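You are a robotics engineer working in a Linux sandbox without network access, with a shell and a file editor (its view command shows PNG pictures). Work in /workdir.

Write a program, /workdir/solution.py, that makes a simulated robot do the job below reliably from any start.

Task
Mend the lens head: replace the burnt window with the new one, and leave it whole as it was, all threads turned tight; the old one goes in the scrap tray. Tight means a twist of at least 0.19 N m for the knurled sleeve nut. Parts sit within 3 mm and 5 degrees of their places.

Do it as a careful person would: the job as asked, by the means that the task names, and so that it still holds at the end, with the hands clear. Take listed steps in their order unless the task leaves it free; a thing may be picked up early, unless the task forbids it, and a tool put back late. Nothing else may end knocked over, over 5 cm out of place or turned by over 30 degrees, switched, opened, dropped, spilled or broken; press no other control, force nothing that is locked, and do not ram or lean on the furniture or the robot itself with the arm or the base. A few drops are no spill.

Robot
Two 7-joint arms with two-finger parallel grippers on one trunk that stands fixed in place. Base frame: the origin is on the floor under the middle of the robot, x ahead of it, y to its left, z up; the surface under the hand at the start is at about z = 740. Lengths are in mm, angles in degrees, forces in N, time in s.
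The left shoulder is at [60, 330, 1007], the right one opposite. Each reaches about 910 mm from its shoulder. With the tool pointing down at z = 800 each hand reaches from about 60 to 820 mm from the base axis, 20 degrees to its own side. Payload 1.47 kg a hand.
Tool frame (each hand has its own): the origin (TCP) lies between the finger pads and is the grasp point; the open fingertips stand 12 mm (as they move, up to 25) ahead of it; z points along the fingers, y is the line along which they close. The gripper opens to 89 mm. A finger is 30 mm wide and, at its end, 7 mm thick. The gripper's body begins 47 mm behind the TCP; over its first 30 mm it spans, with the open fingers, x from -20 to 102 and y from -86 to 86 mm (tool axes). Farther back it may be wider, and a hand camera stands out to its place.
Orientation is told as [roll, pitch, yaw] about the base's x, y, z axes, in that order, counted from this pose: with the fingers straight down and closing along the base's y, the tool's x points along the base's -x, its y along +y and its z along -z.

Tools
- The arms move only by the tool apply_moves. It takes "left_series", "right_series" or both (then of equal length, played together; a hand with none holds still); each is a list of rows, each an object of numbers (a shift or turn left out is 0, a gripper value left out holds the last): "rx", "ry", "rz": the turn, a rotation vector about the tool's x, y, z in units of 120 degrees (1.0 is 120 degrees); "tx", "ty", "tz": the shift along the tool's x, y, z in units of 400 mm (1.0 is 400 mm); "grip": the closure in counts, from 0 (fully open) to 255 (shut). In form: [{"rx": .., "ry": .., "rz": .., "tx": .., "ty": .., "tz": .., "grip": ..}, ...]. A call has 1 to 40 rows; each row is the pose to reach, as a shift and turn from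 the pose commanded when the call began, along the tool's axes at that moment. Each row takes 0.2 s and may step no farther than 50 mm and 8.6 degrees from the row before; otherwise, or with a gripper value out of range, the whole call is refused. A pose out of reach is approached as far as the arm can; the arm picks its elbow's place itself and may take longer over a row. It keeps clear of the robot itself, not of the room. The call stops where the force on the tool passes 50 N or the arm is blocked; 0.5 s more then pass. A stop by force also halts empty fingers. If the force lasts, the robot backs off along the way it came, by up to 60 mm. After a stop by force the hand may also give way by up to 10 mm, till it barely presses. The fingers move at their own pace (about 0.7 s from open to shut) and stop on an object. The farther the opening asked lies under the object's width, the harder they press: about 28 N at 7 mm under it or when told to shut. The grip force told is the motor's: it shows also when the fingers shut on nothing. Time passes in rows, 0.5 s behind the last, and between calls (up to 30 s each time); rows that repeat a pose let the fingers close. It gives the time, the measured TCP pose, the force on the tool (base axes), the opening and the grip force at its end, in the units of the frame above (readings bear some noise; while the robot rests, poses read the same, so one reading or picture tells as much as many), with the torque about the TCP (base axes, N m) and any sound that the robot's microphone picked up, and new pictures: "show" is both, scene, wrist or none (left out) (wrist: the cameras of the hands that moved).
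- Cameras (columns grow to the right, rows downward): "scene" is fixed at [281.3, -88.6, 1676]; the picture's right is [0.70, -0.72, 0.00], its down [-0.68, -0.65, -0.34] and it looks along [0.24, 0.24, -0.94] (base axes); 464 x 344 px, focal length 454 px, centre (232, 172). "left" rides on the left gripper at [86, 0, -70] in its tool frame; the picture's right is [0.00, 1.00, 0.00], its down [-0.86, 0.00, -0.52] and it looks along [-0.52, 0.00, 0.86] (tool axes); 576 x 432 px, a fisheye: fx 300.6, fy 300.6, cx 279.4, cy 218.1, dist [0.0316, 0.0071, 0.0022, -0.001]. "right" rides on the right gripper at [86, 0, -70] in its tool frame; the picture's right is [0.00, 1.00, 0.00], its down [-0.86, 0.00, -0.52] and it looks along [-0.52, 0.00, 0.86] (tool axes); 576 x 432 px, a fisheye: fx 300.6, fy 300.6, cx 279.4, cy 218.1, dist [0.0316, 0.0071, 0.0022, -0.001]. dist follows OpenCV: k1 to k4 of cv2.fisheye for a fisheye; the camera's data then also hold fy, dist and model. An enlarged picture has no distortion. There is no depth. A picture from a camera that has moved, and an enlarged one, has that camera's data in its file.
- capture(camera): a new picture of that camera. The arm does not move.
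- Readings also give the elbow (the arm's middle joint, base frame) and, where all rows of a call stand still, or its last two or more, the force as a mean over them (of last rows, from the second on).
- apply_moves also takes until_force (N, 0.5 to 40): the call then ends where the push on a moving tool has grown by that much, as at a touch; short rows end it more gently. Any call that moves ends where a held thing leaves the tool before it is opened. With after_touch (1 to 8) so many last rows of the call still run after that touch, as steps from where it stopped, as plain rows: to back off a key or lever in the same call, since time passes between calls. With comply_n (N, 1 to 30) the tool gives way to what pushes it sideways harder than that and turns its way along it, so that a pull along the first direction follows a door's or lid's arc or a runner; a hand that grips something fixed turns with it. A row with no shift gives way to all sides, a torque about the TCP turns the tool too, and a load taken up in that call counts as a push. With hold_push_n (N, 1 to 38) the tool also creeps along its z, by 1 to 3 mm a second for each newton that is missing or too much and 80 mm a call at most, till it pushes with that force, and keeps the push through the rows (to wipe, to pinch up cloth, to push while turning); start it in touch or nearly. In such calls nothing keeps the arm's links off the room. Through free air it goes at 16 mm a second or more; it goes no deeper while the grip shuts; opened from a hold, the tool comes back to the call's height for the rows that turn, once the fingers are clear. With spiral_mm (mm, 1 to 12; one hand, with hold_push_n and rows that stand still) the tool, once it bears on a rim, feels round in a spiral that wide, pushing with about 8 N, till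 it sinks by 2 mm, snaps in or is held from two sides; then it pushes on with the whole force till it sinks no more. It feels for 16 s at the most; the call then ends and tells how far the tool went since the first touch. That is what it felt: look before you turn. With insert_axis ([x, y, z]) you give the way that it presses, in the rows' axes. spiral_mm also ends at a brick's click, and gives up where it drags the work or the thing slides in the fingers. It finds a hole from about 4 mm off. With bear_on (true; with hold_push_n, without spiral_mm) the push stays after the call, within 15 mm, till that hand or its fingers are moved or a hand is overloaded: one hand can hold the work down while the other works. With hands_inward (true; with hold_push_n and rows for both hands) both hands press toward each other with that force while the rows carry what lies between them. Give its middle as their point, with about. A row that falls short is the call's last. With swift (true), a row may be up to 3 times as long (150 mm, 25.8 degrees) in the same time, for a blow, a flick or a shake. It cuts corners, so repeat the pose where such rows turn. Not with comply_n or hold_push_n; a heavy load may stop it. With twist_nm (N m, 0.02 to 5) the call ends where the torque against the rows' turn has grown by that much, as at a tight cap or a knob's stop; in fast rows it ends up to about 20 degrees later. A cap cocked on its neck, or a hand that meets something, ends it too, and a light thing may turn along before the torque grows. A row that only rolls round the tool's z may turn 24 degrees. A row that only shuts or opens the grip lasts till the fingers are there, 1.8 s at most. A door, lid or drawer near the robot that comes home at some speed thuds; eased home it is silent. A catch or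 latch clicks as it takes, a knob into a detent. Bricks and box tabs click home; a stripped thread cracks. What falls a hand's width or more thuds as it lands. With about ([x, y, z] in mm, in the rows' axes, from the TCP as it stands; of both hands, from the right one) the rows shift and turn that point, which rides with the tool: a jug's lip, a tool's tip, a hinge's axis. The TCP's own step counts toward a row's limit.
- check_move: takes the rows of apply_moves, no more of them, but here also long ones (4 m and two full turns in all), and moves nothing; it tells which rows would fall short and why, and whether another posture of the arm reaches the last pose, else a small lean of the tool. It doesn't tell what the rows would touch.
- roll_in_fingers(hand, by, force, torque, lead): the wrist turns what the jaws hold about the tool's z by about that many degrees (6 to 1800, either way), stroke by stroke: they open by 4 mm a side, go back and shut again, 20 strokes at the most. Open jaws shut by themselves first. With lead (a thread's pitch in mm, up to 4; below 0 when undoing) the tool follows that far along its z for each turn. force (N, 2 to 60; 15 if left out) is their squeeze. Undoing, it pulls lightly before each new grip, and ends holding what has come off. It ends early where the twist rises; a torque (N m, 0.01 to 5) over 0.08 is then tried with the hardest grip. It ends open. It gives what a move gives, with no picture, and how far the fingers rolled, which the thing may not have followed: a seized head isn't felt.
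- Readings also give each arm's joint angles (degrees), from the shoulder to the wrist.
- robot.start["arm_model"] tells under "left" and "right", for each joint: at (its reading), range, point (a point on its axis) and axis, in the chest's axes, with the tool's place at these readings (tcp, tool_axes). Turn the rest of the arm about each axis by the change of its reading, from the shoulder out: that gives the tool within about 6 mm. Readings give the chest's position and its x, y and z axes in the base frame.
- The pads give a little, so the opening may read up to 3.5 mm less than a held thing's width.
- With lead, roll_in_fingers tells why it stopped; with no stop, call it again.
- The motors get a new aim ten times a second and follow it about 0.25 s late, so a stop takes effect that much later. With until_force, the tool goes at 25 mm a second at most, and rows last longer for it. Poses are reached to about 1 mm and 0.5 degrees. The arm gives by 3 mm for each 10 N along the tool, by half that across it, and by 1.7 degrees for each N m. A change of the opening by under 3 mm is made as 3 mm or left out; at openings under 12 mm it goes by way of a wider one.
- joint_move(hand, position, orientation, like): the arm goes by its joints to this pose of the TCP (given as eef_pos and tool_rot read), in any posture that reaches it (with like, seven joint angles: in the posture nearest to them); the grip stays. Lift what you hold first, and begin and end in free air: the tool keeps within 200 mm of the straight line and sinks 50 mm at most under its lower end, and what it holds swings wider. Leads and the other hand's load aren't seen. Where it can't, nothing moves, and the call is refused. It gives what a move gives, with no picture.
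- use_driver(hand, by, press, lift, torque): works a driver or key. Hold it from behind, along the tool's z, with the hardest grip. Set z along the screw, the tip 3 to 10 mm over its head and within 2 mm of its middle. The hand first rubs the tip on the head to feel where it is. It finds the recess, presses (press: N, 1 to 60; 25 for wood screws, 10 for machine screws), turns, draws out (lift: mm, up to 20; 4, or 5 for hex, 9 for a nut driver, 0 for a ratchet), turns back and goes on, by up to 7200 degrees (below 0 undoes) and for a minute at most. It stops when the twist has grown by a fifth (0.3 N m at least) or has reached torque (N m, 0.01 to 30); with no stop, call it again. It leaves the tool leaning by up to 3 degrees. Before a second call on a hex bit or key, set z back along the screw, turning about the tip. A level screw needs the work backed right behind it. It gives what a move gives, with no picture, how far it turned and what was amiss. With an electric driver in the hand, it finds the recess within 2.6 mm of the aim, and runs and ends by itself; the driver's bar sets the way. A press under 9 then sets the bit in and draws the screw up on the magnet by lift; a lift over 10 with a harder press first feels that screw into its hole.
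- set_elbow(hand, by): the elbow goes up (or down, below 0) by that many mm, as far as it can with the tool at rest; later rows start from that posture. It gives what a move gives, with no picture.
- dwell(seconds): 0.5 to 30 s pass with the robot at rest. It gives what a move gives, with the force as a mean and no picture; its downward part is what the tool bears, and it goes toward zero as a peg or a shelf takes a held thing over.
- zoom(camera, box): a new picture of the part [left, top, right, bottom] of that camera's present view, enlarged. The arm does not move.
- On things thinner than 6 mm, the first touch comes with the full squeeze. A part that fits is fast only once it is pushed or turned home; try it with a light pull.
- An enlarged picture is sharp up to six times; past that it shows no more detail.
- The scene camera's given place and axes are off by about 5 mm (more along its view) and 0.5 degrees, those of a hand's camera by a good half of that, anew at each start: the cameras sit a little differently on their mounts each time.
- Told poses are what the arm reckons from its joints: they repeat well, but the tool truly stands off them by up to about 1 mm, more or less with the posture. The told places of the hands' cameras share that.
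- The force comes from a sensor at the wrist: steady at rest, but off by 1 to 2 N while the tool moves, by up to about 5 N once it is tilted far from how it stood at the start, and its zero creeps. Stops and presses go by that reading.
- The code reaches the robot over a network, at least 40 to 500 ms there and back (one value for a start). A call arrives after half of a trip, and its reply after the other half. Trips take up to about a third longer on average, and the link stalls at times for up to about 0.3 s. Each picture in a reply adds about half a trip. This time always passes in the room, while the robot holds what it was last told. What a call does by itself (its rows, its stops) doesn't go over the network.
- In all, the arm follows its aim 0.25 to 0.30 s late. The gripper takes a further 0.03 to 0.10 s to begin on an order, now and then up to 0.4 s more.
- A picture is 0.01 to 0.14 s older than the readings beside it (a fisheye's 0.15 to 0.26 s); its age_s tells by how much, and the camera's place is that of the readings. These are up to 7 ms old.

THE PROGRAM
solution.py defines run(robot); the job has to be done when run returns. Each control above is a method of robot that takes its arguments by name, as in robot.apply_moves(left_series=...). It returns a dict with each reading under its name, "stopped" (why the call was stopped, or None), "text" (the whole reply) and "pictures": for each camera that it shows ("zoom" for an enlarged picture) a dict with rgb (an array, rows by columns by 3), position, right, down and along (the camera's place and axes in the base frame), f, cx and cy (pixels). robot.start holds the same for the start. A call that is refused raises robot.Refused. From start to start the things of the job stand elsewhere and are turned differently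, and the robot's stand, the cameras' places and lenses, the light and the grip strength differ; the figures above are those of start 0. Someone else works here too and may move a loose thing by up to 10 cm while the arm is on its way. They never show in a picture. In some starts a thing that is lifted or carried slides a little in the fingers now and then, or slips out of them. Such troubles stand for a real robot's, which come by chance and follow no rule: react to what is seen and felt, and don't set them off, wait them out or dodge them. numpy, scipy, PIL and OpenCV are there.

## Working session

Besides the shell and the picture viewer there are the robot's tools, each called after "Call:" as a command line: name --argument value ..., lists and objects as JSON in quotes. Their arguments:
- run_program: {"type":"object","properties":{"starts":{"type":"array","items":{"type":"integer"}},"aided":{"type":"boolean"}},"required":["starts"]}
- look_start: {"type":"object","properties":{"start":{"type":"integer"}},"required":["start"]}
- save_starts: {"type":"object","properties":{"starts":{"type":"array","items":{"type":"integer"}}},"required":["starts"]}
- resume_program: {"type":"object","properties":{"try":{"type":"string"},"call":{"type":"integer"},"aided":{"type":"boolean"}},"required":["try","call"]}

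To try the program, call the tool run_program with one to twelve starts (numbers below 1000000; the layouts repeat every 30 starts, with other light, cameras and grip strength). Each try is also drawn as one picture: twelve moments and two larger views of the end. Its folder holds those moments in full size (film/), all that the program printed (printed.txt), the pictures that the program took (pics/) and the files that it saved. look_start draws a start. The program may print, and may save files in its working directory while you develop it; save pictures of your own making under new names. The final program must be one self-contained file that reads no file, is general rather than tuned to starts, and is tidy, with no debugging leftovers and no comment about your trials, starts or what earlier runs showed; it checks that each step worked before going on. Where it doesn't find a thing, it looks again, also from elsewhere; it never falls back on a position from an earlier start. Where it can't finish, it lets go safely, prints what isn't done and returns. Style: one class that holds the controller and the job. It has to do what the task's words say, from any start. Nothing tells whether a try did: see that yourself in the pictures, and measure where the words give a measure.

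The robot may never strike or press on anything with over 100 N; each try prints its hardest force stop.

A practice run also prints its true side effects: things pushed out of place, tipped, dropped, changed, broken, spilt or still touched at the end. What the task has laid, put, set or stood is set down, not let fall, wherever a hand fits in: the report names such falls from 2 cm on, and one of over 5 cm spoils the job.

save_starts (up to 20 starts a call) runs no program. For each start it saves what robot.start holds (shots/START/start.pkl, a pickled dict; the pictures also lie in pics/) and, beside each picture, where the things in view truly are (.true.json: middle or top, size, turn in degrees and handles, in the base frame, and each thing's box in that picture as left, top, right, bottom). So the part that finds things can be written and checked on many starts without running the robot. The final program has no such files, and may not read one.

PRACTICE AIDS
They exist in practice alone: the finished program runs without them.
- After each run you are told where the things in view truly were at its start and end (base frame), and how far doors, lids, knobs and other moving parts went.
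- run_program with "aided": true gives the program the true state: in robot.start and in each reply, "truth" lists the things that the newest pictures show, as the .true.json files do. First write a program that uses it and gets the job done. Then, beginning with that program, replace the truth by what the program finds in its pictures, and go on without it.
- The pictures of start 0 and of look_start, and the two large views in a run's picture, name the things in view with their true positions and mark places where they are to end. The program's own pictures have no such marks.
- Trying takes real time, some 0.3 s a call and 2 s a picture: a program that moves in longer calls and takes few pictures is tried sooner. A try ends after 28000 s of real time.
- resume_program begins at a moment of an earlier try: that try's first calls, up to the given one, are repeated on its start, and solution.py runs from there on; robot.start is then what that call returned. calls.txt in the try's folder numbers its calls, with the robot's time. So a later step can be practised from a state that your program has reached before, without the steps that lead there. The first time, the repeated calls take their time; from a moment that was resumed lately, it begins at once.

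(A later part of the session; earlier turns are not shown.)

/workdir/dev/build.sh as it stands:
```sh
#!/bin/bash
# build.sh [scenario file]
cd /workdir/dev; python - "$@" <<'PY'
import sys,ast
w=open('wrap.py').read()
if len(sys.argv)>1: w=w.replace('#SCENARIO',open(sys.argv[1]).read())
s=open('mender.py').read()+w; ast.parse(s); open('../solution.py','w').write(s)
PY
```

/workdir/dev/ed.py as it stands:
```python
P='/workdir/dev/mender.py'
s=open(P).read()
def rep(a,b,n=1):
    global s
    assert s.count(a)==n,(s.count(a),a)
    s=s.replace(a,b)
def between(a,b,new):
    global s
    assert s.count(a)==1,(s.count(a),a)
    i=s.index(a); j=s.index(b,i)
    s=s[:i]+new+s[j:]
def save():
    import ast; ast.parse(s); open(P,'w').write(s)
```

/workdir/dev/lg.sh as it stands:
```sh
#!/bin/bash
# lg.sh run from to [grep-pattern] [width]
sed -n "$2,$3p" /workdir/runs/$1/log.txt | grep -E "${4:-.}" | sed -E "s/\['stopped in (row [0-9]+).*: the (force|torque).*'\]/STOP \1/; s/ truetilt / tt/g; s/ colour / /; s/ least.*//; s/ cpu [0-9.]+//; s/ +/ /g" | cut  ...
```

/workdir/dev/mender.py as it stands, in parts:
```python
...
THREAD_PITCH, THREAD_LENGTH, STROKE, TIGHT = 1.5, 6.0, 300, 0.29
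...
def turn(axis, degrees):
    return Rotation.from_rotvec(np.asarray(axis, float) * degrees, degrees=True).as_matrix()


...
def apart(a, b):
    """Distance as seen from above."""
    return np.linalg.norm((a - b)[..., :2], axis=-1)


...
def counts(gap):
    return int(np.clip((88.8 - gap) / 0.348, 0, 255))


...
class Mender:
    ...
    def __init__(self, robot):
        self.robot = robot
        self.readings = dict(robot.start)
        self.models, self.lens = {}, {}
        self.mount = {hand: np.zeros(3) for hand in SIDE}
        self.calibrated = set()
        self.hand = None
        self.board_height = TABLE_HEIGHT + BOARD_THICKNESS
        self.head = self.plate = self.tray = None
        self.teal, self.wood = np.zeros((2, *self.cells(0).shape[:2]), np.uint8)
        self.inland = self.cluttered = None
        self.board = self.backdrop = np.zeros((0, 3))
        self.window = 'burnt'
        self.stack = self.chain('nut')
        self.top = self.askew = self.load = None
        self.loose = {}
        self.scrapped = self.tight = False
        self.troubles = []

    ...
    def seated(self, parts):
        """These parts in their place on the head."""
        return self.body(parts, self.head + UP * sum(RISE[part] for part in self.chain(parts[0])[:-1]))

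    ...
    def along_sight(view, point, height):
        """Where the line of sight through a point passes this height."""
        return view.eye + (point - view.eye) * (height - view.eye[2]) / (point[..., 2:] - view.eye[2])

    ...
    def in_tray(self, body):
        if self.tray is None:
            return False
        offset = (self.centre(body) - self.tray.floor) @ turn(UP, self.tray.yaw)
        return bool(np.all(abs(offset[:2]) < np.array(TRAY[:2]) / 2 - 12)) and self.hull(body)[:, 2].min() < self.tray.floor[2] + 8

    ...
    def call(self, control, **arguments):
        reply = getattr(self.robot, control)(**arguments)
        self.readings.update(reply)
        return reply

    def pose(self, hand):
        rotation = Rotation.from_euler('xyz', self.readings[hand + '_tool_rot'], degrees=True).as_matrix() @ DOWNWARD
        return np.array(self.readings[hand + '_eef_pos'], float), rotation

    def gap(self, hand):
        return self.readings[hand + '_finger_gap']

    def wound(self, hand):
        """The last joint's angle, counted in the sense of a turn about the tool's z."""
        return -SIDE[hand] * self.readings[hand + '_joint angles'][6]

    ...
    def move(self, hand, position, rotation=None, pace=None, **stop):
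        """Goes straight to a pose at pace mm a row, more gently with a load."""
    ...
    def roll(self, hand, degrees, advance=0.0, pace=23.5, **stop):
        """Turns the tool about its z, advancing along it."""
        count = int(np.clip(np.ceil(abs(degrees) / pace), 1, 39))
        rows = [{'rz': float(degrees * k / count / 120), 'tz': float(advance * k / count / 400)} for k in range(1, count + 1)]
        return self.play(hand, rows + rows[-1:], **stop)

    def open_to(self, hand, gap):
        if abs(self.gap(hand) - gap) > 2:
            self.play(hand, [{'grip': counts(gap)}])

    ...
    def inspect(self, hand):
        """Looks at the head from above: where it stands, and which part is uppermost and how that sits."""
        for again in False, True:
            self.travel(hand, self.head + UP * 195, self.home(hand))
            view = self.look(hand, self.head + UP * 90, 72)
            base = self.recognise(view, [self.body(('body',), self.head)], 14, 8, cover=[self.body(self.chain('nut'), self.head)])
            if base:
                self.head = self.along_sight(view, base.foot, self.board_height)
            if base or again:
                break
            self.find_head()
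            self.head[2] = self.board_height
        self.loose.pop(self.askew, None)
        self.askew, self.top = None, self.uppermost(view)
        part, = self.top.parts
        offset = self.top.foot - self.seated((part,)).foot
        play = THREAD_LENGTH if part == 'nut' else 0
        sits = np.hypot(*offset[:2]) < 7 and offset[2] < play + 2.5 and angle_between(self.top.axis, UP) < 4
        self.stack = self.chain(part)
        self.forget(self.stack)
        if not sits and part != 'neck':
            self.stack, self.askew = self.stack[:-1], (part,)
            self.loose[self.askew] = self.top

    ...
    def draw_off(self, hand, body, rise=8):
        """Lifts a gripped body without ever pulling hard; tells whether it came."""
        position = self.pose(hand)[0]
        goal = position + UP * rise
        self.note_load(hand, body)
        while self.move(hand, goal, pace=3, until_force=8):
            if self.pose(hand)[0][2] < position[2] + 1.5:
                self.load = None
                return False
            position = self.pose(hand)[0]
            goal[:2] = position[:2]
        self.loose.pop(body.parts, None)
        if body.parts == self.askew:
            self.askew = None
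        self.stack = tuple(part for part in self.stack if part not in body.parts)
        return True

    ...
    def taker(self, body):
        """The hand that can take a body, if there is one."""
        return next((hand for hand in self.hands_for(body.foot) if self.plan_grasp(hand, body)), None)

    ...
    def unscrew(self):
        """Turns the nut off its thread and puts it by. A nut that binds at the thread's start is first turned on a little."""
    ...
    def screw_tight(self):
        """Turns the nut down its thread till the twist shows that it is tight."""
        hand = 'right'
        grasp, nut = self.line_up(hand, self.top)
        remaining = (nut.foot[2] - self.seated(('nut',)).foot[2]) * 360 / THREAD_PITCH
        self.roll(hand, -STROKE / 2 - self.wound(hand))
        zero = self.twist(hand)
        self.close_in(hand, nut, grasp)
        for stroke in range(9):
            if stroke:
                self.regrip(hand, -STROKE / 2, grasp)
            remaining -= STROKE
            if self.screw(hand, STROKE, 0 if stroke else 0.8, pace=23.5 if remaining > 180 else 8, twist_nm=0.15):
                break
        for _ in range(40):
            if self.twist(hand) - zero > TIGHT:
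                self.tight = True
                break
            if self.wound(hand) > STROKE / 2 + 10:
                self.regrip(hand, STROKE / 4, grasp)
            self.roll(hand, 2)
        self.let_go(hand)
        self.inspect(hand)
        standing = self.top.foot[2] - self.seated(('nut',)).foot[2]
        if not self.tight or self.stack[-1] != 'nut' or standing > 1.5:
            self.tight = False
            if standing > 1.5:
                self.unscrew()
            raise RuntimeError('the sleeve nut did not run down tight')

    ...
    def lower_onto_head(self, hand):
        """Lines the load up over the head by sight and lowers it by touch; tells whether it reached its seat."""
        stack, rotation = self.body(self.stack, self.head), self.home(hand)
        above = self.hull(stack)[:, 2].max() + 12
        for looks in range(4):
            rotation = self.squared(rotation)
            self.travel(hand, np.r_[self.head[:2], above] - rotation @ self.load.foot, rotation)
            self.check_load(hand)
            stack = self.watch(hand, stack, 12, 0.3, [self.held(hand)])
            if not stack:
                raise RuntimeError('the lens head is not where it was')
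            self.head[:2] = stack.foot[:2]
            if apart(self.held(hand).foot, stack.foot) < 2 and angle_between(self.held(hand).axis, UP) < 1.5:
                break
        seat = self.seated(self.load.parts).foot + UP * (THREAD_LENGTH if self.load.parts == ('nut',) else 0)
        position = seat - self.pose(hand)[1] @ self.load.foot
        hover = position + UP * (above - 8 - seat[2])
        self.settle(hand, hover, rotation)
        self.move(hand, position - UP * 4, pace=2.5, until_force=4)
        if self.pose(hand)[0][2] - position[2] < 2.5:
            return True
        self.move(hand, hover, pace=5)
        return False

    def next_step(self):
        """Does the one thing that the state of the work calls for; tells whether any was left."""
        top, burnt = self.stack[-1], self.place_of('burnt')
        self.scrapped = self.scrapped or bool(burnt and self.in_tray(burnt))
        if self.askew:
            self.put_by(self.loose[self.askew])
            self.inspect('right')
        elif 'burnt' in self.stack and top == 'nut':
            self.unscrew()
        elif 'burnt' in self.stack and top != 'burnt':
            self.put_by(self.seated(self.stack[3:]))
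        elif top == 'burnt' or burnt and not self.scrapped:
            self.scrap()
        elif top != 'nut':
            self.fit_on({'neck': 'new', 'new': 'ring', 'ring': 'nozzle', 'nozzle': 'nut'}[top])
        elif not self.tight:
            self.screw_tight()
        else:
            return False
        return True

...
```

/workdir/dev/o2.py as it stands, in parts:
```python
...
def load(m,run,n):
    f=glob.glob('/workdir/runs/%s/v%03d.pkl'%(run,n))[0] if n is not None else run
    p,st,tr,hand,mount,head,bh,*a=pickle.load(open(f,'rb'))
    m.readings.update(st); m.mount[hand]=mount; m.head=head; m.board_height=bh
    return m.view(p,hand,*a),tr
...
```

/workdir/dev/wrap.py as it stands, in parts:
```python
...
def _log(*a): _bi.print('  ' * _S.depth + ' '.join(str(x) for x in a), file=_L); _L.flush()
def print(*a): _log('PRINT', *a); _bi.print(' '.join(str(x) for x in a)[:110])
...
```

```bash
cd /workdir; cat > dev/z1.py <<'EOF'
import re,glob,sys,numpy as np
num=r'(-?[\d.]+)'
def vec(s): return [float(x) for x in s.split()]
A=[];B=[]
for f in sorted(glob.glob('runs/01[3-9]_*/log.txt')+glob.glob('runs/02*/log.txt')):
    L=open(f).read().split('\n')
    for i,l in enumerate(L):
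        m=re.search(r'< uppermost \((view\d+)\) = <(\w+) \[([^\]]+)\] tilt ([\d.]+) hd \S+ m ([\d.]+)(?: err \[([^\]]+)\])?',l)
        if m:
            for j in range(i,max(i-40,0),-1):
                b=re.search(r'recognise %s <body \[([^\]]+)\] tilt \S+ hd \S+ m ([\d.]+)'%m[1],L[j])
                if b: break
            if b: A.append((f[5:-8],m[2],vec(m[3])[2]-vec(b[1])[2],vec(b[1])[2]-752,float(b[2]),float(m[5]),float(m[4])))
nom={'neck':57.5,'burnt':73,'new':73,'ring':86,'nozzle':98,'nut':63}
for p in nom:
    a=[(round(x[2]-nom[p],1)) for x in A if x[1]==p and x[6]<4]
    print(p,len(a),np.round(np.percentile(a,[0,5,25,50,75,95,100]),1) if a else '')
    if p=='nut': print(sorted(a))
print('body z err',np.percentile([x[3] for x in A],[0,1,5,50,95,99,100]),'match',np.percentile([x[4] for x in A],[0,1,5,50]))
for x in A:
    d=x[2]-nom[x[1]]
    if abs(d)>1.2 and not (x[1]=='nut' and abs(d-6)<1.2): print(x)
EOF
python dev/z1.py
```

```text
neck 26 [-1.7 -1.6 -0.6 -0.3  0.8  1.6  1.7]
burnt 33 [-0.8 -0.5 -0.3 -0.1  0.3  1.9  4.2]
new 50 [-4.9 -0.9 -0.5  0.   1.1  1.8  2.7]
ring 13 [-1.1 -1.  -0.9 -0.7 -0.4  1.6  1.7]
nozzle 99 [-0.9 -0.6 -0.4 -0.1  0.5  2.1  3.9]
nut 167 [-4.6 -1.9  0.2  1.1  4.2  7.5  8.5]
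[-4.6, -4.0, -3.7, -3.5, -3.4, -3.1, -2.7, -2.6, -2.5, -0.4, -0.4, -0.3, -0.3, -0.3, -0.2, -0.2, -0.2, -0.2, -0.1, -0.1, 0.0, 0.0, 0.0, 0.0, 0.0, 0.0, 0.0, 0.0, 0.0, 0.0, 0.0, 0.1, 0.1, 0.1, 0.1, 0.1, 0.1, 0.1, 0.2, 0.2, 0.2, 0.2, 0.3, 0.3, 0.3, 0.3, 0.3, 0.3, 0.3, 0.3, 0.3, 0.3, 0.3, 0.3, 0.3, 0.3, 0.4, 0.4, 0.4, 0.4, 0.4, 0.4, 0.5, 0.5, 0.5, 0.5, 0.6, 0.6, 0.6, 0.6, 0.8, 0.8, 0.8, 0.9, 0.9, 0.9, 1.0, 1.0, 1.0, 1.0, 1.1, 1.1, 1.1, 1.1, 1.1, 1.1, 1.1, 1.2, 1.2, 1.2, 1.2, 1.2, 1.3, 1.3, 1.4, 1.4, 1.5, 1.5, 1.6, 1.6, 1.7, 1.7, 1.7, 1.8, 1.8, 2.0, 2.0, 2.1, 2.1, 2.3, 2.3, 2.3, 2.3, 2.3, 2.3, 2.4, 2.5, 2.7, 2.7, 2.7, 2.8, 3.0, 3.3, 3.8, 4.1, 4.3, 4.3, 5.4, 5.6, 5.8, 5.8, 5.8, 5.9, 5.9, 6.0, 6.1, 6.1, 6.1, 6.1, 6.1, 6.3, 6.3, 6.3, 6.3, 6.4, 6.4, 6.4, 6.5, 6.5, 6.5, 6.6, 6.7, 6.9, 7.0, 7.0, 7.3, 7.4, 7.5, 7.5, 7.6, 7.6, 7.7, 7.7, 8.0, 8.0, 8.2, 8.5]
body z err [-5.2   -4.345 -2.945 -0.4    0.8    3.109  4.4  ] match [0.61   0.7382 0.83   0.93  ]
('013_start1', 'nut', 64.39999999999998, -0.39999999999997726, 0.9, 0.9, 1.1)
('013_start3', 'nut', 64.20000000000005, -0.6000000000000227, 0.79, 0.83, 1.1)
('013_start3', 'new', 74.5, -2.1000000000000227, 0.97, 0.82, 0.3)
('013_start3', 'nut', 71.0, -3.1000000000000227, 0.92, 0.8, 0.2)
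('013_start30', 'nut', 70.60000000000002, -2.2000000000000455, 0.94, 0.82, 0.2)
('013_start37', 'nut', 65.5, -2.2000000000000455, 0.97, 0.91, 0.7)
('013_start4', 'nut', 64.60000000000002, -2.1000000000000227, 0.98, 0.91, 0.1)
('013_start4', 'new', 68.10000000000002, 3.8999999999999773, 0.72, 0.86, 0.9)
('013_start4', 'nut', 70.39999999999998, -2.0, 0.99, 0.9, 0.1)
('013_start4', 'nut', 64.79999999999995, -2.3999999999999773, 0.98, 0.9, 0.2)
('013_start6', 'neck', 59.0, -1.6000000000000227, 0.88, 0.72, 0.2)
('013_start6', 'neck', 59.10000000000002, -1.6000000000000227, 0.85, 0.73, 0.2)
('013_start6', 'nut', 65.30000000000007, -1.7000000000000455, 0.85, 0.78, 1.0)
('013_start8', 'nut', 64.5, -1.5, 0.99, 0.91, 0.2)
('013_start8', 'nozzle', 99.5, -2.1000000000000227, 0.99, 0.87, 0.3)
('013_start8', 'nut', 70.69999999999993, -1.8999999999999773, 0.96, 0.9, 0.1)
('013_start8', 'nut', 65.70000000000005, -1.7000000000000455, 0.95, 0.89, 1.0)
('014_start0', 'nut', 64.20000000000005, -0.7000000000000455, 0.89, 0.88, 1.2)
('014_start0', 'nut', 60.30000000000007, 2.2999999999999545, 0.88, 0.89, 0.5)
('014_start0', 'nut', 64.29999999999995, -0.8999999999999773, 0.9, 0.88, 1.1)
('014_start0', 'nut', 58.39999999999998, 4.399999999999977, 0.79, 0.9, 0.3)
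('014_start1', 'nozzle', 101.89999999999998, -5.0, 0.99, 0.88, 0.3)
('014_start1', 'nozzle', 100.10000000000002, -3.3999999999999773, 0.94, 0.9, 0.4)
('014_start3', 'nut', 59.299999999999955, 3.0, 0.67, 0.85, 0.2)
('014_start3', 'nut', 129.69999999999993, -0.2999999999999545, 0.83, 0.58, 91.5)
('014_start3', 'burnt', 89.5, -3.5, 0.98, 0.58, 100.2)
('014_start4', 'nut', 65.0, -2.8999999999999773, 0.98, 0.91, 0.1)
('014_start4', 'nut', 67.10000000000002, -4.100000000000023, 0.9, 0.9, 0.7)
('014_start4', 'nut', 65.70000000000005, -3.6000000000000227, 0.98, 0.9, 0.2)
('014_start4', 'nut', 66.79999999999995, -4.0, 0.91, 0.86, 0.6)
('014_start4', 'nut', 65.29999999999995, -3.2999999999999545, 0.98, 0.91, 0.1)
('014_start4', 'nut', 65.09999999999991, -2.7999999999999545, 0.92, 0.9, 0.2)
('014_start4', 'nut', 59.89999999999998, 2.6000000000000227, 0.78, 0.9, 0.2)
('014_start4', 'nut', 66.0, -2.3999999999999773, 0.93, 0.86, 0.7)
('014_start4', 'nut', 60.5, 2.0, 0.85, 0.9, 0.2)
('014_start4', 'nut', 65.40000000000009, -2.2000000000000455, 0.93, 0.89, 0.8)
('014_start4', 'nut', 59.60000000000002, 3.1000000000000227, 0.79, 0.91, 0.3)
('014_start4', 'nut', 65.80000000000007, -2.1000000000000227, 0.93, 0.87, 0.7)
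('014_start4', 'nut', 65.09999999999991, -2.7999999999999545, 0.98, 0.89, 0.2)
('014_start4', 'nut', 64.29999999999995, -2.2999999999999545, 0.94, 0.89, 0.3)
('014_start4', 'nut', 64.60000000000002, -1.0, 0.91, 0.9, 0.7)
('014_start4', 'nut', 65.0, -1.6000000000000227, 0.92, 0.86, 0.7)
('014_start5', 'nozzle', 99.29999999999995, -2.5, 0.98, 0.82, 0.1)
('014_start5', 'burnt', 74.60000000000002, -2.3999999999999773, 0.98, 0.81, 0.1)
('014_start6', 'nut', 64.79999999999995, -0.8999999999999773, 0.8, 0.8, 1.1)
('014_start6', 'nozzle', 99.29999999999995, -1.8999999999999773, 0.96, 0.76, 0.2)
('014_start6', 'nozzle', 100.69999999999993, -2.7999999999999545, 0.98, 0.84, 0.1)
('014_start6', 'nozzle', 99.40000000000009, -1.7000000000000455, 0.95, 0.83, 0.0)
('014_start6', 'nozzle', 99.89999999999998, -2.0, 0.98, 0.84, 0.1)
('014_start6', 'nozzle', 100.10000000000002, -2.3999999999999773, 0.98, 0.85, 0.1)
('014_start6', 'nozzle', 100.10000000000002, -2.5, 0.9, 0.84, 0.2)
('014_start8', 'burnt', 74.70000000000005, -1.6000000000000227, 0.98, 0.86, 0.3)
('014_start8', 'burnt', 77.20000000000005, -3.7000000000000455, 0.88, 0.86, 0.5)
('014_start9', 'nut', 64.69999999999993, -1.2999999999999545, 0.95, 0.88, 1.1)
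('014_start9', 'nut', 59.5, 3.2000000000000455, 0.74, 0.89, 0.2)
('014_start9', 'nut', 64.5, -0.20000000000004547, 0.93, 0.87, 1.0)
('015_start10', 'nut', 70.5, -0.20000000000004547, 0.94, 0.87, 1.5)
('015_start11', 'nozzle', 100.5, -2.8999999999999773, 0.93, 0.86, 0.2)
('015_start11', 'new', 74.70000000000005, -1.7000000000000455, 0.98, 0.85, 0.8)
('015_start12', 'nut', 59.0, 4.0, 0.78, 0.9, 0.4)
('015_start12', 'neck', 56.0, 0.6000000000000227, 0.96, 0.94, 0.2)
('015_start13', 'burnt', 75.10000000000002, -2.0, 0.94, 0.87, 0.3)
('015_start13', 'new', 74.39999999999998, -2.2999999999999545, 0.99, 0.89, 0.5)
('015_start13', 'nut', 65.30000000000007, -2.1000000000000227, 0.98, 0.89, 0.6)
('015_start14', 'nut', 67.29999999999995, -4.7999999999999545, 0.97, 0.85, 0.4)
('015_start14', 'nut', 70.5, -1.6000000000000227, 0.92, 0.84, 0.4)
('015_start14', 'nut', 64.69999999999993, -1.7999999999999545, 0.92, 0.85, 0.4)
('015_start16', 'nut', 64.39999999999998, 0.0, 0.93, 0.91, 1.1)
('015_start16', 'neck', 58.700000000000045, -1.6000000000000227, 0.99, 0.87, 0.4)
('015_start16', 'new', 74.70000000000005, -1.7000000000000455, 0.95, 0.87, 0.5)
('015_start16', 'new', 74.80000000000007, -1.6000000000000227, 0.99, 0.88, 0.5)
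('015_start17', 'nut', 66.29999999999995, -1.8999999999999773, 0.98, 0.9, 1.2)
('015_start17', 'new', 74.20000000000005, -1.2000000000000455, 0.95, 0.84, 0.9)
('015_start17', 'ring', 87.60000000000002, -3.0, 0.91, 0.9, 0.3)
('015_start17', 'ring', 87.69999999999993, -3.2999999999999545, 0.95, 0.89, 1.2)
('015_start18', 'nut', 97.70000000000005, 1.0, 0.61, 0.77, 26.9)
('015_start19', 'nut', 67.30000000000007, -5.2000000000000455, 0.96, 0.85, 0.6)
('015_start19', 'new', 75.0, -4.2000000000000455, 0.89, 0.8, 0.9)
('015_start19', 'new', 75.69999999999993, -4.899999999999977, 0.98, 0.84, 0.6)
('015_start19', 'nozzle', 100.0, -3.8999999999999773, 0.99, 0.86, 0.4)
('015_start60', 'nut', 71.5, -2.6000000000000227, 0.94, 0.89, 0.4)
('015_start60', 'nut', 70.29999999999995, -1.8999999999999773, 0.95, 0.86, 0.2)
('018_start11', 'nut', 64.20000000000005, -1.7000000000000455, 0.96, 0.87, 0.2)
('018_start12', 'neck', 55.799999999999955, 1.5, 0.94, 0.88, 0.2)
('018_start16', 'nozzle', 99.70000000000005, -1.5, 0.99, 0.9, 0.1)
('018_start16', 'ring', 87.29999999999995, -1.0, 0.99, 0.91, 0.1)
('018_start16', 'nut', 65.69999999999993, -1.7999999999999545, 0.98, 0.88, 0.2)
('018_start17', 'nut', 64.70000000000005, -1.0, 0.96, 0.9, 0.3)
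('018_start17', 'nut', 70.60000000000002, -1.1000000000000227, 0.97, 0.9, 0.2)
('018_start18', 'nut', 97.80000000000007, 1.7999999999999545, 0.64, 0.81, 26.2)
('018_start40', 'nut', 65.29999999999995, -2.7999999999999545, 0.97, 0.9, 0.2)
('018_start40', 'nut', 65.30000000000007, -2.6000000000000227, 0.98, 0.89, 0.3)
('018_start44', 'new', 74.70000000000005, -2.6000000000000227, 0.96, 0.87, 0.1)
('018_start44', 'nozzle', 99.20000000000005, -2.2000000000000455, 0.97, 0.85, 0.1)
('018_start44', 'nut', 70.69999999999993, -2.3999999999999773, 0.97, 0.89, 0.2)
('018_start45', 'nozzle', 101.89999999999998, -3.6000000000000227, 0.98, 0.9, 0.0)
('018_start49', 'neck', 55.89999999999998, 0.5, 0.93, 0.93, 0.1)
('018_start60', 'nozzle', 100.39999999999998, -3.5, 0.99, 0.86, 0.0)
('018_start60', 'neck', 59.200000000000045, -2.1000000000000227, 0.98, 0.91, 0.1)
('018_start60', 'nozzle', 99.89999999999998, -2.1000000000000227, 0.96, 0.89, 0.0)
('018_start60', 'nut', 71.0, -1.7999999999999545, 0.98, 0.89, 0.2)
('018_start62', 'nut', 65.29999999999995, -2.3999999999999773, 0.98, 0.89, 0.2)
('018_start62', 'new', 74.80000000000007, -1.7000000000000455, 0.95, 0.86, 0.1)
('018_start62', 'nut', 71.20000000000005, -2.2000000000000455, 0.95, 0.87, 0.2)
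('018_start62', 'nut', 60.40000000000009, 2.7999999999999545, 0.78, 0.88, 0.3)
```

```bash
cd /workdir; cat > dev/z2.py <<'EOF'
import re,glob,sys,numpy as np
def vec(s): return [float(x) for x in s.replace(',',' ').split()]
nom={'new':73,'ring':86,'nozzle':98,'nut':69}
R=[]
for f in sorted(glob.glob('runs/01[3-9]_*/log.txt')+glob.glob('runs/02*/log.txt')):
    L=open(f).read().split('\n'); on=False
    for i,l in enumerate(L):
        if '> lower_onto_head' in l: on=True; st=ld=part=tz=None
        if not on: continue
        m=re.search(r'recognise view\d+ <body\S* \[([^\]]+)\] tilt \S+ hd \S+ m ([\d.]+)',l)
        if m: st=(vec(m[1])[2],float(m[2]))
        m=re.search(r'recognise view\d+ <(new|ring|nozzle|nut)',l)
        if m: part=m[1]
        m=re.search(r'load \[([^\]]+)\]',l)
        if m: ld=vec(m[1])[2]
        m=re.search(r'#\d+ \S+ . \d+ +\[([^\]]+)\].*stopped',l)
        if m: tz=vec(m[1])[2]
        if '< lower_onto_head' in l:
            on=False
            if st and ld and tz: R.append((f[5:-8],part,round(tz-ld-st[0]-nom[part],1),round(st[0]-752,1),st[1],l.split('=')[1].split()[0]))
for p in nom:
    a=[x[2] for x in R if x[1]==p]
    print(p,len(a),sorted(a))
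print(np.percentile([x[3] for x in R],[0,1,5,50,95,99,100]))
for x in R:
    if x[5]!='True' or abs(x[2])>2: print(x)
EOF
python dev/z2.py
```

```text
new 38 [-0.5, -0.5, -0.5, -0.5, -0.4, -0.4, -0.4, -0.3, -0.3, -0.3, -0.3, -0.3, -0.2, -0.2, -0.2, -0.2, -0.2, -0.2, -0.2, -0.1, -0.1, -0.1, -0.1, -0.1, -0.1, -0.1, -0.1, 0.0, 0.0, 0.0, 0.0, 0.1, 0.1, 0.1, 0.1, 3.0, 3.3, 3.5]
ring 33 [-0.8, -0.6, -0.6, -0.6, -0.6, -0.6, -0.5, -0.5, -0.5, -0.5, -0.4, -0.4, -0.4, -0.4, -0.4, -0.4, -0.3, -0.3, -0.3, -0.3, -0.3, -0.2, -0.2, -0.2, -0.1, -0.1, -0.1, -0.1, -0.1, 0.0, 0.1, 0.2, 3.2]
nozzle 3 [-1.0, -0.6, 0.4]
nut 70 [-0.5, -0.2, -0.1, 0.0, -0.0, 0.0, 0.0, 0.1, 0.1, 0.1, 0.2, 0.2, 0.2, 0.2, 0.2, 0.2, 0.3, 0.3, 0.3, 0.3, 0.3, 0.3, 0.3, 0.3, 0.3, 0.3, 0.4, 0.4, 0.4, 0.4, 0.4, 0.4, 0.4, 0.4, 0.4, 0.4, 0.4, 0.5, 0.5, 0.5, 0.5, 0.5, 0.5, 0.5, 0.5, 0.5, 0.5, 0.5, 0.5, 0.6, 0.6, 0.6, 0.6, 0.6, 0.6, 0.6, 0.7, 0.7, 0.7, 0.7, 0.7, 0.7, 0.7, 0.8, 0.8, 0.8, 0.9, 0.9, 1.2, 1.2]
[-1.7   -1.371 -0.8    0.2    0.8    1.014  1.5  ]
('013_start30', 'new', 3.5, -0.4, 0.75, 'False')
('013_start30', 'new', 3.0, -0.5, 0.75, 'True')
('015_start11', 'ring', 3.2, 0.3, 0.77, 'False')
('015_start13', 'new', 3.3, 0.2, 0.85, 'False')
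('018_start45', 'nut', 0.2, 0.9, 0.86, 'False')
('018_start45', 'nut', 0.5, 0.7, 0.87, 'False')
('018_start45', 'nut', 0.2, 0.8, 0.86, 'False')
('018_start45', 'nut', 0.5, 0.8, 0.87, 'False')
('018_start45', 'nut', 0.4, 0.7, 0.86, 'False')
('018_start45', 'nut', 0.3, 0.6, 0.86, 'False')
('018_start45', 'nut', 0.6, 0.5, 0.87, 'False')
('018_start45', 'nut', 1.2, 0.2, 0.88, 'False')
('018_start45', 'nut', 0.3, 0.6, 0.83, 'False')
('018_start45', 'nut', 1.2, 0.5, 0.87, 'False')
('018_start45', 'nut', 0.3, 0.5, 0.87, 'False')
('018_start45', 'nut', 0.5, 0.5, 0.87, 'False')
('018_start45', 'nut', 0.5, 0.4, 0.86, 'False')
('018_start45', 'nut', 0.4, 0.7, 0.86, 'False')
('018_start45', 'nut', 0.4, 0.5, 0.85, 'False')
('018_start45', 'nut', 0.8, 0.0, 0.87, 'False')
('018_start45', 'nut', 0.7, 0.4, 0.88, 'False')
('018_start45', 'nut', 0.8, 0.3, 0.88, 'False')
('018_start45', 'nut', 0.2, 0.9, 0.85, 'False')
('018_start45', 'nut', 0.3, 0.5, 0.85, 'False')
('018_start45', 'nut', 0.4, 0.6, 0.88, 'False')
('018_start45', 'nut', 0.5, 0.8, 0.87, 'False')
('018_start45', 'nut', 0.4, 0.6, 0.87, 'False')
('018_start45', 'nut', 0.5, 0.6, 0.86, 'False')
('018_start45', 'nut', 0.7, 0.2, 0.86, 'False')
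('018_start45', 'nut', 0.3, 0.6, 0.87, 'False')
('018_start45', 'nut', 0.8, 0.3, 0.87, 'False')
('018_start45', 'nut', 0.5, 0.3, 0.84, 'False')
('018_start45', 'nut', 0.3, 0.9, 0.85, 'False')
('018_start45', 'nut', 0.2, 0.6, 0.84, 'False')
('018_start45', 'nut', 0.7, 0.5, 0.86, 'False')
('018_start45', 'nut', 0.6, 0.5, 0.87, 'False')
('018_start45', 'nut', 0.5, 0.6, 0.88, 'False')
('018_start45', 'nut', 0.6, 0.4, 0.87, 'False')
('018_start45', 'nut', 0.3, 0.8, 0.87, 'False')
('018_start45', 'nut', 0.6, 0.6, 0.85, 'False')
('018_start45', 'nut', 0.3, 0.6, 0.85, 'False')
('018_start45', 'nut', 0.5, 0.4, 0.85, 'False')
```

```bash
cd /workdir; ls runs/018_start12 | grep -v pkl; cat runs/018_start12/printed.txt; grep -nE "^(> |PRINT)|DROP" runs/018_start11/log.txt | cut -c1-200 | head -60; grep -nE "^(> |PRINT)|DROP" runs/018_start43/log.txt | cut -c1-200 | head -40
```

```text
calls.txt
film
film.png
log.txt
pics
printed.txt
solution.py
Taking stock again: dropped on purpose 1
Taking stock again: dropped on purpose 0
Taking stock again: the right hand was stopped: stopped in row 4 (right hand): the held thing left the tool; t
The lens head is mended.
1:> empty_hand ()
2:> retire (left)
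5:> take_stock ()
44:> unscrew ()
81:    DROP <nut [517.  -69.6 820.7] tilt 0.2 hd -135 m 0.00> 20 23
83:PRINT Taking stock again: dropped on purpose 1
84:> empty_hand ()
87:> take_stock ()
105:> unscrew ()
140:    DROP <nut [517.3 -66.9 902.7] tilt 0.4 hd -136 m 0.00> 2 5
143:PRINT Taking stock again: dropped on purpose 0
144:> empty_hand ()
147:> take_stock ()
233:> put_by (<ring+nozzle [516.8 -69.3 837.7] tilt 0.0 hd 0 m 0.00>)
282:> scrap ()
336:> fit_on (new)
358:PRINT Taking stock again: the new window is not where it was
359:> empty_hand ()
362:> take_stock ()
566:> fit_on (new)
623:> fit_on (ring)
680:> fit_on (nut)
681:PRINT Taking stock again: the sleeve nut is not to be found
682:> empty_hand ()
685:> take_stock ()
883:> fit_on (nut)
884:PRINT Taking stock again: the sleeve nut is not to be found
885:> empty_hand ()
888:> take_stock ()
1074:> fit_on (nut)
1075:PRINT Taking stock again: the sleeve nut is not to be found
1076:> empty_hand ()
1078:> take_stock ()
1269:> fit_on (nut)
1270:PRINT Taking stock again: the sleeve nut is not to be found
1271:> finish ()
1:> empty_hand ()
2:> retire (left)
5:> take_stock ()
44:> unscrew ()
104:> put_by (<ring+nozzle [515.7 -21.8 837.6] tilt 0.0 hd 0 m 0.00>)
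152:> scrap ()
210:> fit_on (new)
270:> fit_on (ring)
318:> fit_on (nut)
366:> screw_tight ()
423:> finish ()
```

```bash
cd /workdir; dev/lg.sh 018_start11 128 160 '' 220; echo; dev/lg.sh 018_start43 1 425 '^ *#' 60 | awk '{d=$2-p; if (d>6) print d, $0; p=$2}'; dev/lg.sh 018_start43 366 425 '' 150
```

```text
 #74 127.9 r 1 g68 [518.0, -66.3, 858.6] [-0.3, -0.4, 79.3] F [-0.2, -0.1, -0.2] Tz 0.0 gap 65.2 J7 90.6 el 1137 
 #75 129.4 r 4 [514.5, -71.7, 857.1] [-0.5, -0.2, 19.4] F [-0.2, -0.3, -0.2] Tz 0.01 gap 65.2 J7 148.3 el 1110 
 #76 130.4 r 2 [517.1, -66.9, 858.8] [0.2, -0.1, 19.5] F [-0.2, -0.3, 0.0] Tz -0.01 gap 65.2 J7 148.7 el 1112 
 #77 132.0 r 1 g255 [517.7, -68.6, 859.5] [0.1, 0.1, 19.1] F [-0.5, -3.7, 1.7] Tz 0.04 gap 53.6 J7 149.0 el 1113 
 #78 135.4 r 14 [517.9, -68.2, 860.1] [-0.2, 0.1, -40.7] F [-0.4, -3.4, 0.8] Tz -0.01 gap 53.6 J7 -130.9 el 1244 
 > draw_off (right, <nut [517.9 -68.2 820.7] tilt 0.3 hd -158 m 0.85 err [-0.2 -0.3 -0.3] tt0>, 77.0)
 #79 141.4 r 27 [517.3, -67.0, 937.2] [-0.1, 0.2, -40.5] F [-0.2, -0.2, -1.7] Tz 0.0 gap 53.6 J7 -126.1 el 1264 nozzle [517 -67 868] t0; nut [517 -67 924] t0
 < draw_off = True
 > park (right)
 < reaches (right, [399.1 -69. 791.3], R(yaw -30 pitch 0.0)) = True
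 < free_place (right, 0) = ([399. -69. 751.7], R(yaw -30 pitch 0.0))
 #81 142.7 r 2 [517.3, -67.0, 942.1] [-0.1, 0.2, -40.5] F [-0.1, 0.1, -1.7] Tz 0.0 gap 53.6 J7 -125.8 el 1265 nut [517 -67 929] t0
 DROP <nut [517.3 -66.9 902.7] tilt 0.4 hd -136 m 0.00> 2 5
 #82 144.3 r 5 [418.7, -68.3, 941.6] [0.3, -0.1, -31.8] F [-0.3, -0.2, -0.4] Tz 0.01 gap 62.0 J7 -103.0 el 1298 ['heard: thud'] nut [ 212 -116 555] t72
 truth: nut [ 103 -145 72] t90
PRINT Taking stock again: dropped on purpose 0
> empty_hand ()
 #85 148.6 r 2 [419.1, -68.9, 952.2] [0.2, 0.0, -31.9] F [-0.3, -0.3, -0.2] Tz -0.01 gap 62.0 J7 -101.8 el 1297 
 #86 149.7 r 1 g54 [419.2, -69.0, 952.2] [0.2, 0.0, -31.9] F [-0.2, -0.3, -0.3] Tz -0.01 gap 70.0 J7 -101.9 el 1297 
> take_stock ()
 > inspect (right)
 #87 151.1 r 4 [514.7, -69.1, 945.8] [-0.2, 0.3, -45.1] F [-0.4, -0.4, -0.3] Tz 0.0 gap 70.0 J7 -122.7 el 1264 
 recognise view16 <body [516.6 -69.1 752.5] tilt 0.0 hd 128 m 0.89 err [-1.4 -0.1 0.5] tt0> True
 recognise view16 <nut [513.7 -66. 810.6] tilt 0.0 hd 113 m 0.31 err [410.7 79. 764.1] tt90> False
 recognise view16 <nut [515.7 -68.2 799. ] tilt 13.3 hd 139 m 0.61 err [408.3 80.6 751.9] tt90> False
 > identify (view16, nut, [516.8 -69.3 870.3], 839.7, ())
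 recognise view16 <nut [514.3 -67. 808.1] tilt 0.8 hd 178 m 0.32 err [411. 78.1 761.6] tt90> False
 recognise view16 <nut [480.8 -61.9 848.2] tilt 82.5 hd 2 m 0.32 err [403.1 83.8 779.5] tt90> False
 recognise view16 <nozzle [516.5 -68.1 849.9] tilt 0.3 hd -145 m 0.88 err [-1.5 -1.2 -0.1] tt0> True
 recognise view16 <nozzle [516.5 -68.1 850. ] tilt 0.3 hd -154 m 0.88 err [-1.6 -1.1 -0. ] tt0> True
 < uppermost (view16) = <nozzle [516.5 -68.1 849.9] tilt 0.3 hd -145 m 0.88 err [-1.5 -1.2 -0.1] tt0>
 stack ('body', 'neck', 'burnt', 'ring', 'nozzle') askew None head [516.8 -69.3 751.7] loose (<new [ 486.3 -205.2 750.7] tilt 0.2 hd -138 m 0.93 err [-0.7 -0.2 -1.3] tt0>) plate 90
 > survey ((nut, new))

6.4  #52 113.8 r 27 [516.2, -20.3, 935.3] [0.1, 0.1, -13.2] F [-
6.8  #190 338.9 r 30 [516.4, -19.9, 859.7] [-0.1, 0.1, -30.2] F 
7.2  #225 418.8 r 39 [516.8, -20.7, 856.2] [-0.3, -0.4, 165.0] F
> screw_tight ()
 > line_up (right, <nut [515.3 -21.4 821.3] tilt 0.1 hd 160 m 0.88 err [-1.7 -1.3 0.3] tt0>)
 < reaches (right, [515.3 -21.3 859.5], R(yaw -30 pitch 0.0)) = True
 < plan_grasp (right, <nut [515.3 -21.4 821.3] tilt 0.1 hd 160 m 0.88 err [-1.7 -1.3 0.3] tt0>) = grasp(yaw -30 pitch 0->0 end False depth 12 open 70 
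 #196 347.6 r 2 [516.2, -21.3, 930.4] [-0.1, -0.5, -30.3] F [-0.5, 0.2, -0.3] Tz 0.01 gap 66.9 J7 -85.9 el 1205 
 #197 349.3 r 1 g54 [516.1, -21.3, 930.6] [-0.1, -0.5, -30.3] F [-0.5, 0.2, -0.3] Tz 0.01 gap 69.4 J7 -85.9 el 1205 
 > behold (right, <nut [515.3 -21.4 821.3] tilt 0.1 hd 160 m 0.88 err [-1.7 -1.3 0.3] tt0>, (<body+neck+new+ring+nozzle [515.8 -21.7 751.6] tilt 0.0 h
 recognise view47 <nut [515.1 -21.2 821.3] tilt 0.2 hd 122 m 0.86 err [-1.9 -1.2 0.3] tt0> True
 < behold = <nut [515.1 -21.2 821.3] tilt 0.2 hd 122 m 0.86 err [-1.9 -1.2 0.3] tt0>
 > behold (right, <nut [515.1 -21.2 821.3] tilt 0.2 hd 122 m 0.86 err [-1.9 -1.2 0.3] tt0>, (<body+neck+new+ring+nozzle [515.8 -21.7 751.6] tilt 0.0 h
 recognise view48 <nut [515.1 -21.3 821.1] tilt 0.2 hd 124 m 0.87 err [-1.9 -1.2 0.1] tt0> True
 < behold = <nut [515.1 -21.3 821.1] tilt 0.2 hd 124 m 0.87 err [-1.9 -1.2 0.1] tt0>
 < line_up = (grasp(yaw -30 pitch 0->0 end False depth 12 open 70 cost 4), <nut [515.1 -21.3 821.1] tilt 0.2 hd 124 m 0.87 err [-1.9 -1.2 0.1] tt0>)
 #200 352.9 r 4 [515.7, -21.7, 930.9] [-0.5, -0.1, 34.0] F [-0.5, 0.2, -0.1] Tz 0.01 gap 69.4 J7 -145.6 el 1172 
 > close_in (right, <nut [515.1 -21.3 821.1] tilt 0.2 hd 124 m 0.87 err [-1.9 -1.2 0.1] tt0>, grasp(yaw -30 pitch 0->0 end False depth 12 open 70 cost
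 #201 357.1 r 16 [514.9, -20.9, 858.7] [-0.5, -0.1, 33.9] F [-0.3, 0.2, -0.3] Tz 0.01 gap 69.4 J7 -142.8 el 1150 
 #202 359.1 r 1 g255 [515.5, -21.2, 859.1] [-0.4, -0.2, 33.8] F [-0.3, -2.5, 0.6] Tz 0.01 gap 52.8 J7 -142.7 el 1150 
 #203 362.9 r 14 [516.7, -22.2, 858.2] [-0.1, 0.2, 93.7] F [1.8, -2.3, 2.0] Tz 0.04 gap 51.8 J7 142.7 el 1230 
 #204 364.4 r 1 g68 [515.2, -20.6, 857.0] [-0.1, 0.2, 94.2] F [-0.3, 0.0, -0.3] Tz 0.01 gap 64.6 J7 142.5 el 1229 
 #205 368.2 r 14 [515.0, -21.0, 857.1] [-0.3, -0.3, 26.7] F [-0.1, 0.2, -0.3] Tz 0.01 gap 64.6 J7 -132.4 el 1110 
 #206 369.6 r 2 [517.1, -21.9, 858.2] [-0.2, 0.2, 26.7] F [-0.4, 0.2, -0.2] Tz 0.01 gap 64.6 J7 -133.0 el 1110 
 #207 371.8 r 1 g255 [516.4, -20.3, 859.2] [0.3, 0.0, 26.8] F [-1.0, 2.3, 2.0] Tz 0.01 gap 53.1 J7 -133.1 el 1108 
 #208 375.5 r 14 [517.1, -20.8, 858.1] [0.0, -0.3, 86.4] F [-1.2, 3.1, 1.2] Tz 0.04 gap 53.1 J7 149.8 el 1228 nut [517 -20 844] t0
 #209 376.9 r 1 g68 [517.4, -21.8, 856.9] [0.0, -0.1, 86.6] F [-0.3, 0.1, -0.1] Tz 0.01 gap 64.6 J7 149.6 el 1228 
 #210 380.7 r 14 [516.7, -21.6, 857.1] [0.1, -0.1, 26.2] F [-0.1, 0.0, -0.2] Tz 0.01 gap 64.6 J7 -132.5 el 1111 
 #211 382.1 r 2 [517.9, -21.6, 858.1] [0.1, -0.1, 26.0] F [-0.3, 0.0, -0.2] Tz 0.01 gap 64.6 J7 -132.5 el 1111 
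 #212 383.4 r 2 [516.3, -19.7, 858.0] [-0.1, 0.3, 26.3] F [-0.3, 0.0, -0.1] Tz 0.01 gap 64.6 J7 -132.7 el 1112 
 #213 384.9 r 2 [516.9, -21.2, 857.9] [-0.1, 0.3, 26.3] F [-0.1, 0.1, -0.1] Tz 0.01 gap 64.6 J7 -132.8 el 1111 
 #214 387.0 r 1 g255 [516.8, -20.4, 858.4] [0.0, 0.3, 26.5] F [-2.6, 1.0, 0.0] Tz -0.01 gap 53.1 J7 -132.9 el 1111 
 #215 390.8 r 14 [516.8, -20.8, 857.1] [-0.1, 0.0, 86.2] F [-1.3, 2.5, -0.2] Tz 0.02 gap 53.1 J7 150.5 el 1227 
 #216 392.1 r 1 g68 [517.2, -21.3, 857.1] [-0.2, 0.0, 86.2] F [-0.3, 0.2, -0.1] Tz 0.01 gap 65.6 J7 150.5 el 1227 
 #217 395.9 r 14 [517.1, -20.8, 856.9] [0.2, 0.0, 26.8] F [-0.2, 0.1, -0.4] Tz 0.0 gap 65.6 J7 -133.0 el 1106 
 #218 397.8 r 1 g255 [516.8, -20.3, 857.3] [0.1, -0.1, 26.9] F [-0.3, 3.1, -0.1] Tz 0.0 gap 53.1 J7 -133.0 el 1106 
 #219 401.5 r 14 [516.6, -20.7, 856.3] [-0.1, -0.2, 86.6] F [-0.5, 3.4, -0.2] Tz 0.05 gap 52.8 J7 150.2 el 1228 nut [517 -20 841] t0
 #220 402.9 r 1 g68 [517.2, -21.9, 856.3] [-0.1, -0.1, 86.5] F [-0.2, 0.2, -0.1] Tz 0.01 gap 65.6 J7 150.1 el 1228 
 #221 406.7 r 14 [517.2, -21.8, 855.9] [0.2, 0.1, 26.8] F [-0.1, 0.2, -0.2] Tz 0.01 gap 65.6 J7 -132.9 el 1104 
 #222 408.1 r 2 [516.8, -19.8, 856.0] [-0.5, -0.3, 26.7] F [-0.3, 0.1, -0.4] Tz 0.01 gap 65.6 J7 -132.3 el 1105 
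 #223 409.5 r 2 [516.2, -21.3, 857.1] [0.1, 0.1, 26.7] F [-0.3, 0.1, -0.2] Tz 0.01 gap 65.6 J7 -132.7 el 1105 
 #224 411.6 r 1 g255 [516.0, -20.9, 857.3] [0.2, 0.1, 27.1] F [-0.7, -0.1, 2.3] Tz 0.0 gap 52.8 J7 -133.2 el 1105 
 #225 418.8 r 39 [516.8, -20.7, 856.2] [-0.3, -0.4, 165.0] F [-0.6, 1.5, 1.2] Tz -0.16 gap 52.5 J7 78.4 el 1198 STOP row 30 
 #226 420.2 r 2 [516.8, -20.7, 856.2] [-0.3, -0.4, 163.9] F [0.0, 0.1, -0.2] Tz 0.22 gap 52.5 J7 79.4 el 1199 
 #227 421.6 r 2 [516.8, -20.7, 856.2] [-0.3, -0.4, 161.9] F [-0.1, 0.1, -0.1] Tz 0.23 gap 52.5 J7 81.3 el 1199 
 #228 422.9 r 2 [516.8, -20.7, 856.2] [-0.3, -0.4, 159.9] F [-0.1, 0.0, 0.1] Tz 0.26 gap 52.5 J7 83.1 el 1201 
 #229 424.3 r 2 [516.8, -20.7, 856.2] [-0.3, -0.4, 157.8] F [-0.1, 0.2, 0.1] Tz 0.16 gap 52.5 J7 85.0 el 1202 
 #230 425.6 r 2 [516.8, -20.7, 856.2] [-0.3, -0.4, 156.1] F [0.0, 0.2, -0.1] Tz 0.32 gap 52.5 J7 86.6 el 1202 
 > let_go (right)
 #231 427.0 r 1 g61 [516.8, -20.8, 856.2] [-0.3, -0.4, 155.6] F [-0.3, 0.2, -0.2] Tz 0.01 gap 67.5 J7 87.1 el 1202 
 #232 428.9 r 5 [516.9, -21.4, 916.7] [-0.3, -0.4, 155.6] F [-0.2, 0.3, -0.2] Tz 0.01 gap 67.5 J7 84.4 el 1219 
 > inspect (right)
 #233 430.3 r 2 [516.8, -20.4, 932.0] [-0.3, -0.4, 155.6] F [-0.3, 0.2, -0.1] Tz 0.01 gap 67.5 J7 83.8 el 1223 
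 #234 433.2 r 9 [516.8, -20.5, 932.2] [0.3, 0.5, -29.8] F [-0.3, 0.6, -0.3] Tz 0.01 gap 67.5 J7 -79.2 el 1142 
 #235 434.5 r 2 [515.7, -21.4, 946.2] [-0.1, 0.1, -30.4] F [-0.1, 0.1, -0.3] Tz 0.01 gap 67.5 J7 -78.9 el 1149 
 recognise view49 <body [515.7 -21.8 752. ] tilt 0.0 hd 132 m 0.91 err [-1.3 -1.8 0. ] tt0> True
 recognise view49 <nut [515.5 -21.6 815.1] tilt 0.2 hd 143 m 0.87 err [-1.6 -1.6 0.1] tt0> True
 recognise view49 <nut [514.5 -21.1 815.9] tilt 0.6 hd -26 m 0.88 err [-2.3 -1.2 0.9] tt0> True
 < uppermost (view49) = <nut [515.5 -21.6 815.1] tilt 0.2 hd 143 m 0.87 err [-1.6 -1.6 0.1] tt0>
 stack ('body', 'neck', 'new', 'ring', 'nozzle', 'nut') askew None head [515.9 -21.9 751.6] loose (<burnt [529.1 223.6 755.2] tilt 0.2 hd 177 m 0.92 e
> finish ()
 > empty_hand ()
 #238 439.3 r 2 [515.8, -21.9, 952.1] [-0.1, 0.1, -30.4] F [-0.3, 0.2, -0.3] Tz 0.01 gap 67.5 J7 -79.1 el 1150 
```

```bash
cd /workdir/dev; cp mender.py mender_v4.py; python - <<'EOF'
from ed import *
rep("""                self.head = self.along_sight(view, base.foot, self.board_height)
""","""                self.head = self.along_sight(view, base.foot, self.head[2])
""")
rep("""        play = THREAD_LENGTH if part == 'nut' else 0
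""","""        play = THREAD_LENGTH + 2 if part == 'nut' else 0
""")
rep("""            self.head[:2] = stack.foot[:2]
""","""            self.head = np.r_[stack.foot[:2], np.clip(stack.foot[2], self.board_height - 3, self.board_height + 3)]
""")
rep("""        if self.pose(hand)[0][2] - position[2] < 2.5:
""","""        if self.pose(hand)[0][2] - position[2] < (3 if self.load.parts == ('nut',) else 2):
""")
rep("""        standing = self.top.foot[2] - self.seated(('nut',)).foot[2]
        if not self.tight or self.stack[-1] != 'nut' or standing > 1.5:
            self.tight = False
            if standing > 1.5:
                self.unscrew()
""","""        proud = self.top.foot[2] - self.seated(('nut',)).foot[2] > THREAD_LENGTH / 2
        if not self.tight or self.stack[-1] != 'nut' or proud:
            self.tight = False
            if proud:
                self.unscrew()
""")
rep("""        position = self.pose(hand)[0]
        self.open_to(hand, grasp.width + 11)
        self.roll(hand, wound - self.wound(hand))
""","""        position = self.pose(hand)[0]
        self.open_to(hand, grasp.width + 11)
        position[2] = self.pose(hand)[0][2]
        self.roll(hand, wound - self.wound(hand))
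""")
rep("""        self.scrapped = self.tight = False
""","""        self.scrapped = self.tight = self.fell_in = False
""")
rep("""        self.scrapped = self.scrapped or bool(burnt and self.in_tray(burnt))
""","""        if burnt and self.in_tray(burnt) and not self.scrapped:
            self.scrapped, self.fell_in = self.fell_in or not self.taker(burnt), True
""")
save()
EOF
sed -n '/def scrap/,/def fit_on/p' mender.py
```

```text
    def scrap(self):
        """Carries the burnt window to the tray and sets it down there."""
        if self.tray is None:
            raise RuntimeError('the scrap tray is not to be seen')
        body = self.place_of('burnt') or self.seated(('burnt',))
        hand = min(SIDE, key=lambda hand: apart(self.tray.floor, SHOULDER[hand]))
        if body.parts in self.loose:
            self.make_room(body)
            if body.axis[2] < 0.98 or hand not in self.hands_for(body.foot) or not self.plan_grasp(hand, body):
                return self.put_by(body)
        self.pick(hand, body)
        for _ in range(4):
            expected = self.tray.floor
            self.travel(hand, self.resting(hand, expected + UP * 75, self.home(hand)), self.home(hand))
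            if not self.map_tray(self.look(hand), [self.held(hand)]):
                raise RuntimeError('the scrap tray is not where it was')
            if apart(self.tray.floor, expected) < 4:
                break
        self.check_load(hand)
        self.set_down(hand, self.tray.floor, self.home(hand))
        self.move(hand, self.pose(hand)[0] + UP * 50)
        body = self.watch(hand, self.loose[('burnt',)], lean=5)
        if not (body and self.map_tray(self.look(hand)) and self.in_tray(body)):
            raise RuntimeError('the burnt window is not seen in the tray')
        self.loose[body.parts], self.scrapped = body, True

    def fit_on(self, part):
```

```bash
cd /workdir/dev; python - <<'EOF'
from ed import *
rep("""        proud = self.top.foot[2] - self.seated(('nut',)).foot[2] > THREAD_LENGTH / 2
""","""        proud = self.top.parts == ('nut',) and self.top.foot[2] > self.seated(('nut',)).foot[2] + THREAD_LENGTH / 2
""")
save()
EOF
cat > scen3.py <<'EOF'
import os, re
def hooks(m):
    n = int(re.search(r'start(\d+)', os.getcwd())[1]); left = [1 if n < 30 else 0]
    normal = m.check_load
    def check_load(hand):
        if left[0] and m.load.parts == ('burnt',) and apart(m.pose(hand)[0], m.tray.floor) < 20:
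            left[0] = 0
            if n % 2: m.move(hand, m.pose(hand)[0] + np.array([12.0, -18, 0]), m.pose(hand)[1] @ turn((1, 0, 0), 15))
            _log('DROP'); m.call('apply_moves', **{hand + '_series': [{'grip': counts(m.gap(hand) + 10)}]}); m.load = None
            m.call('dwell', seconds=1)
            raise RuntimeError('dropped on purpose')
        return normal(hand)
    m.check_load = check_load
EOF
./build.sh scen3.py
```

```text
(no output)
```

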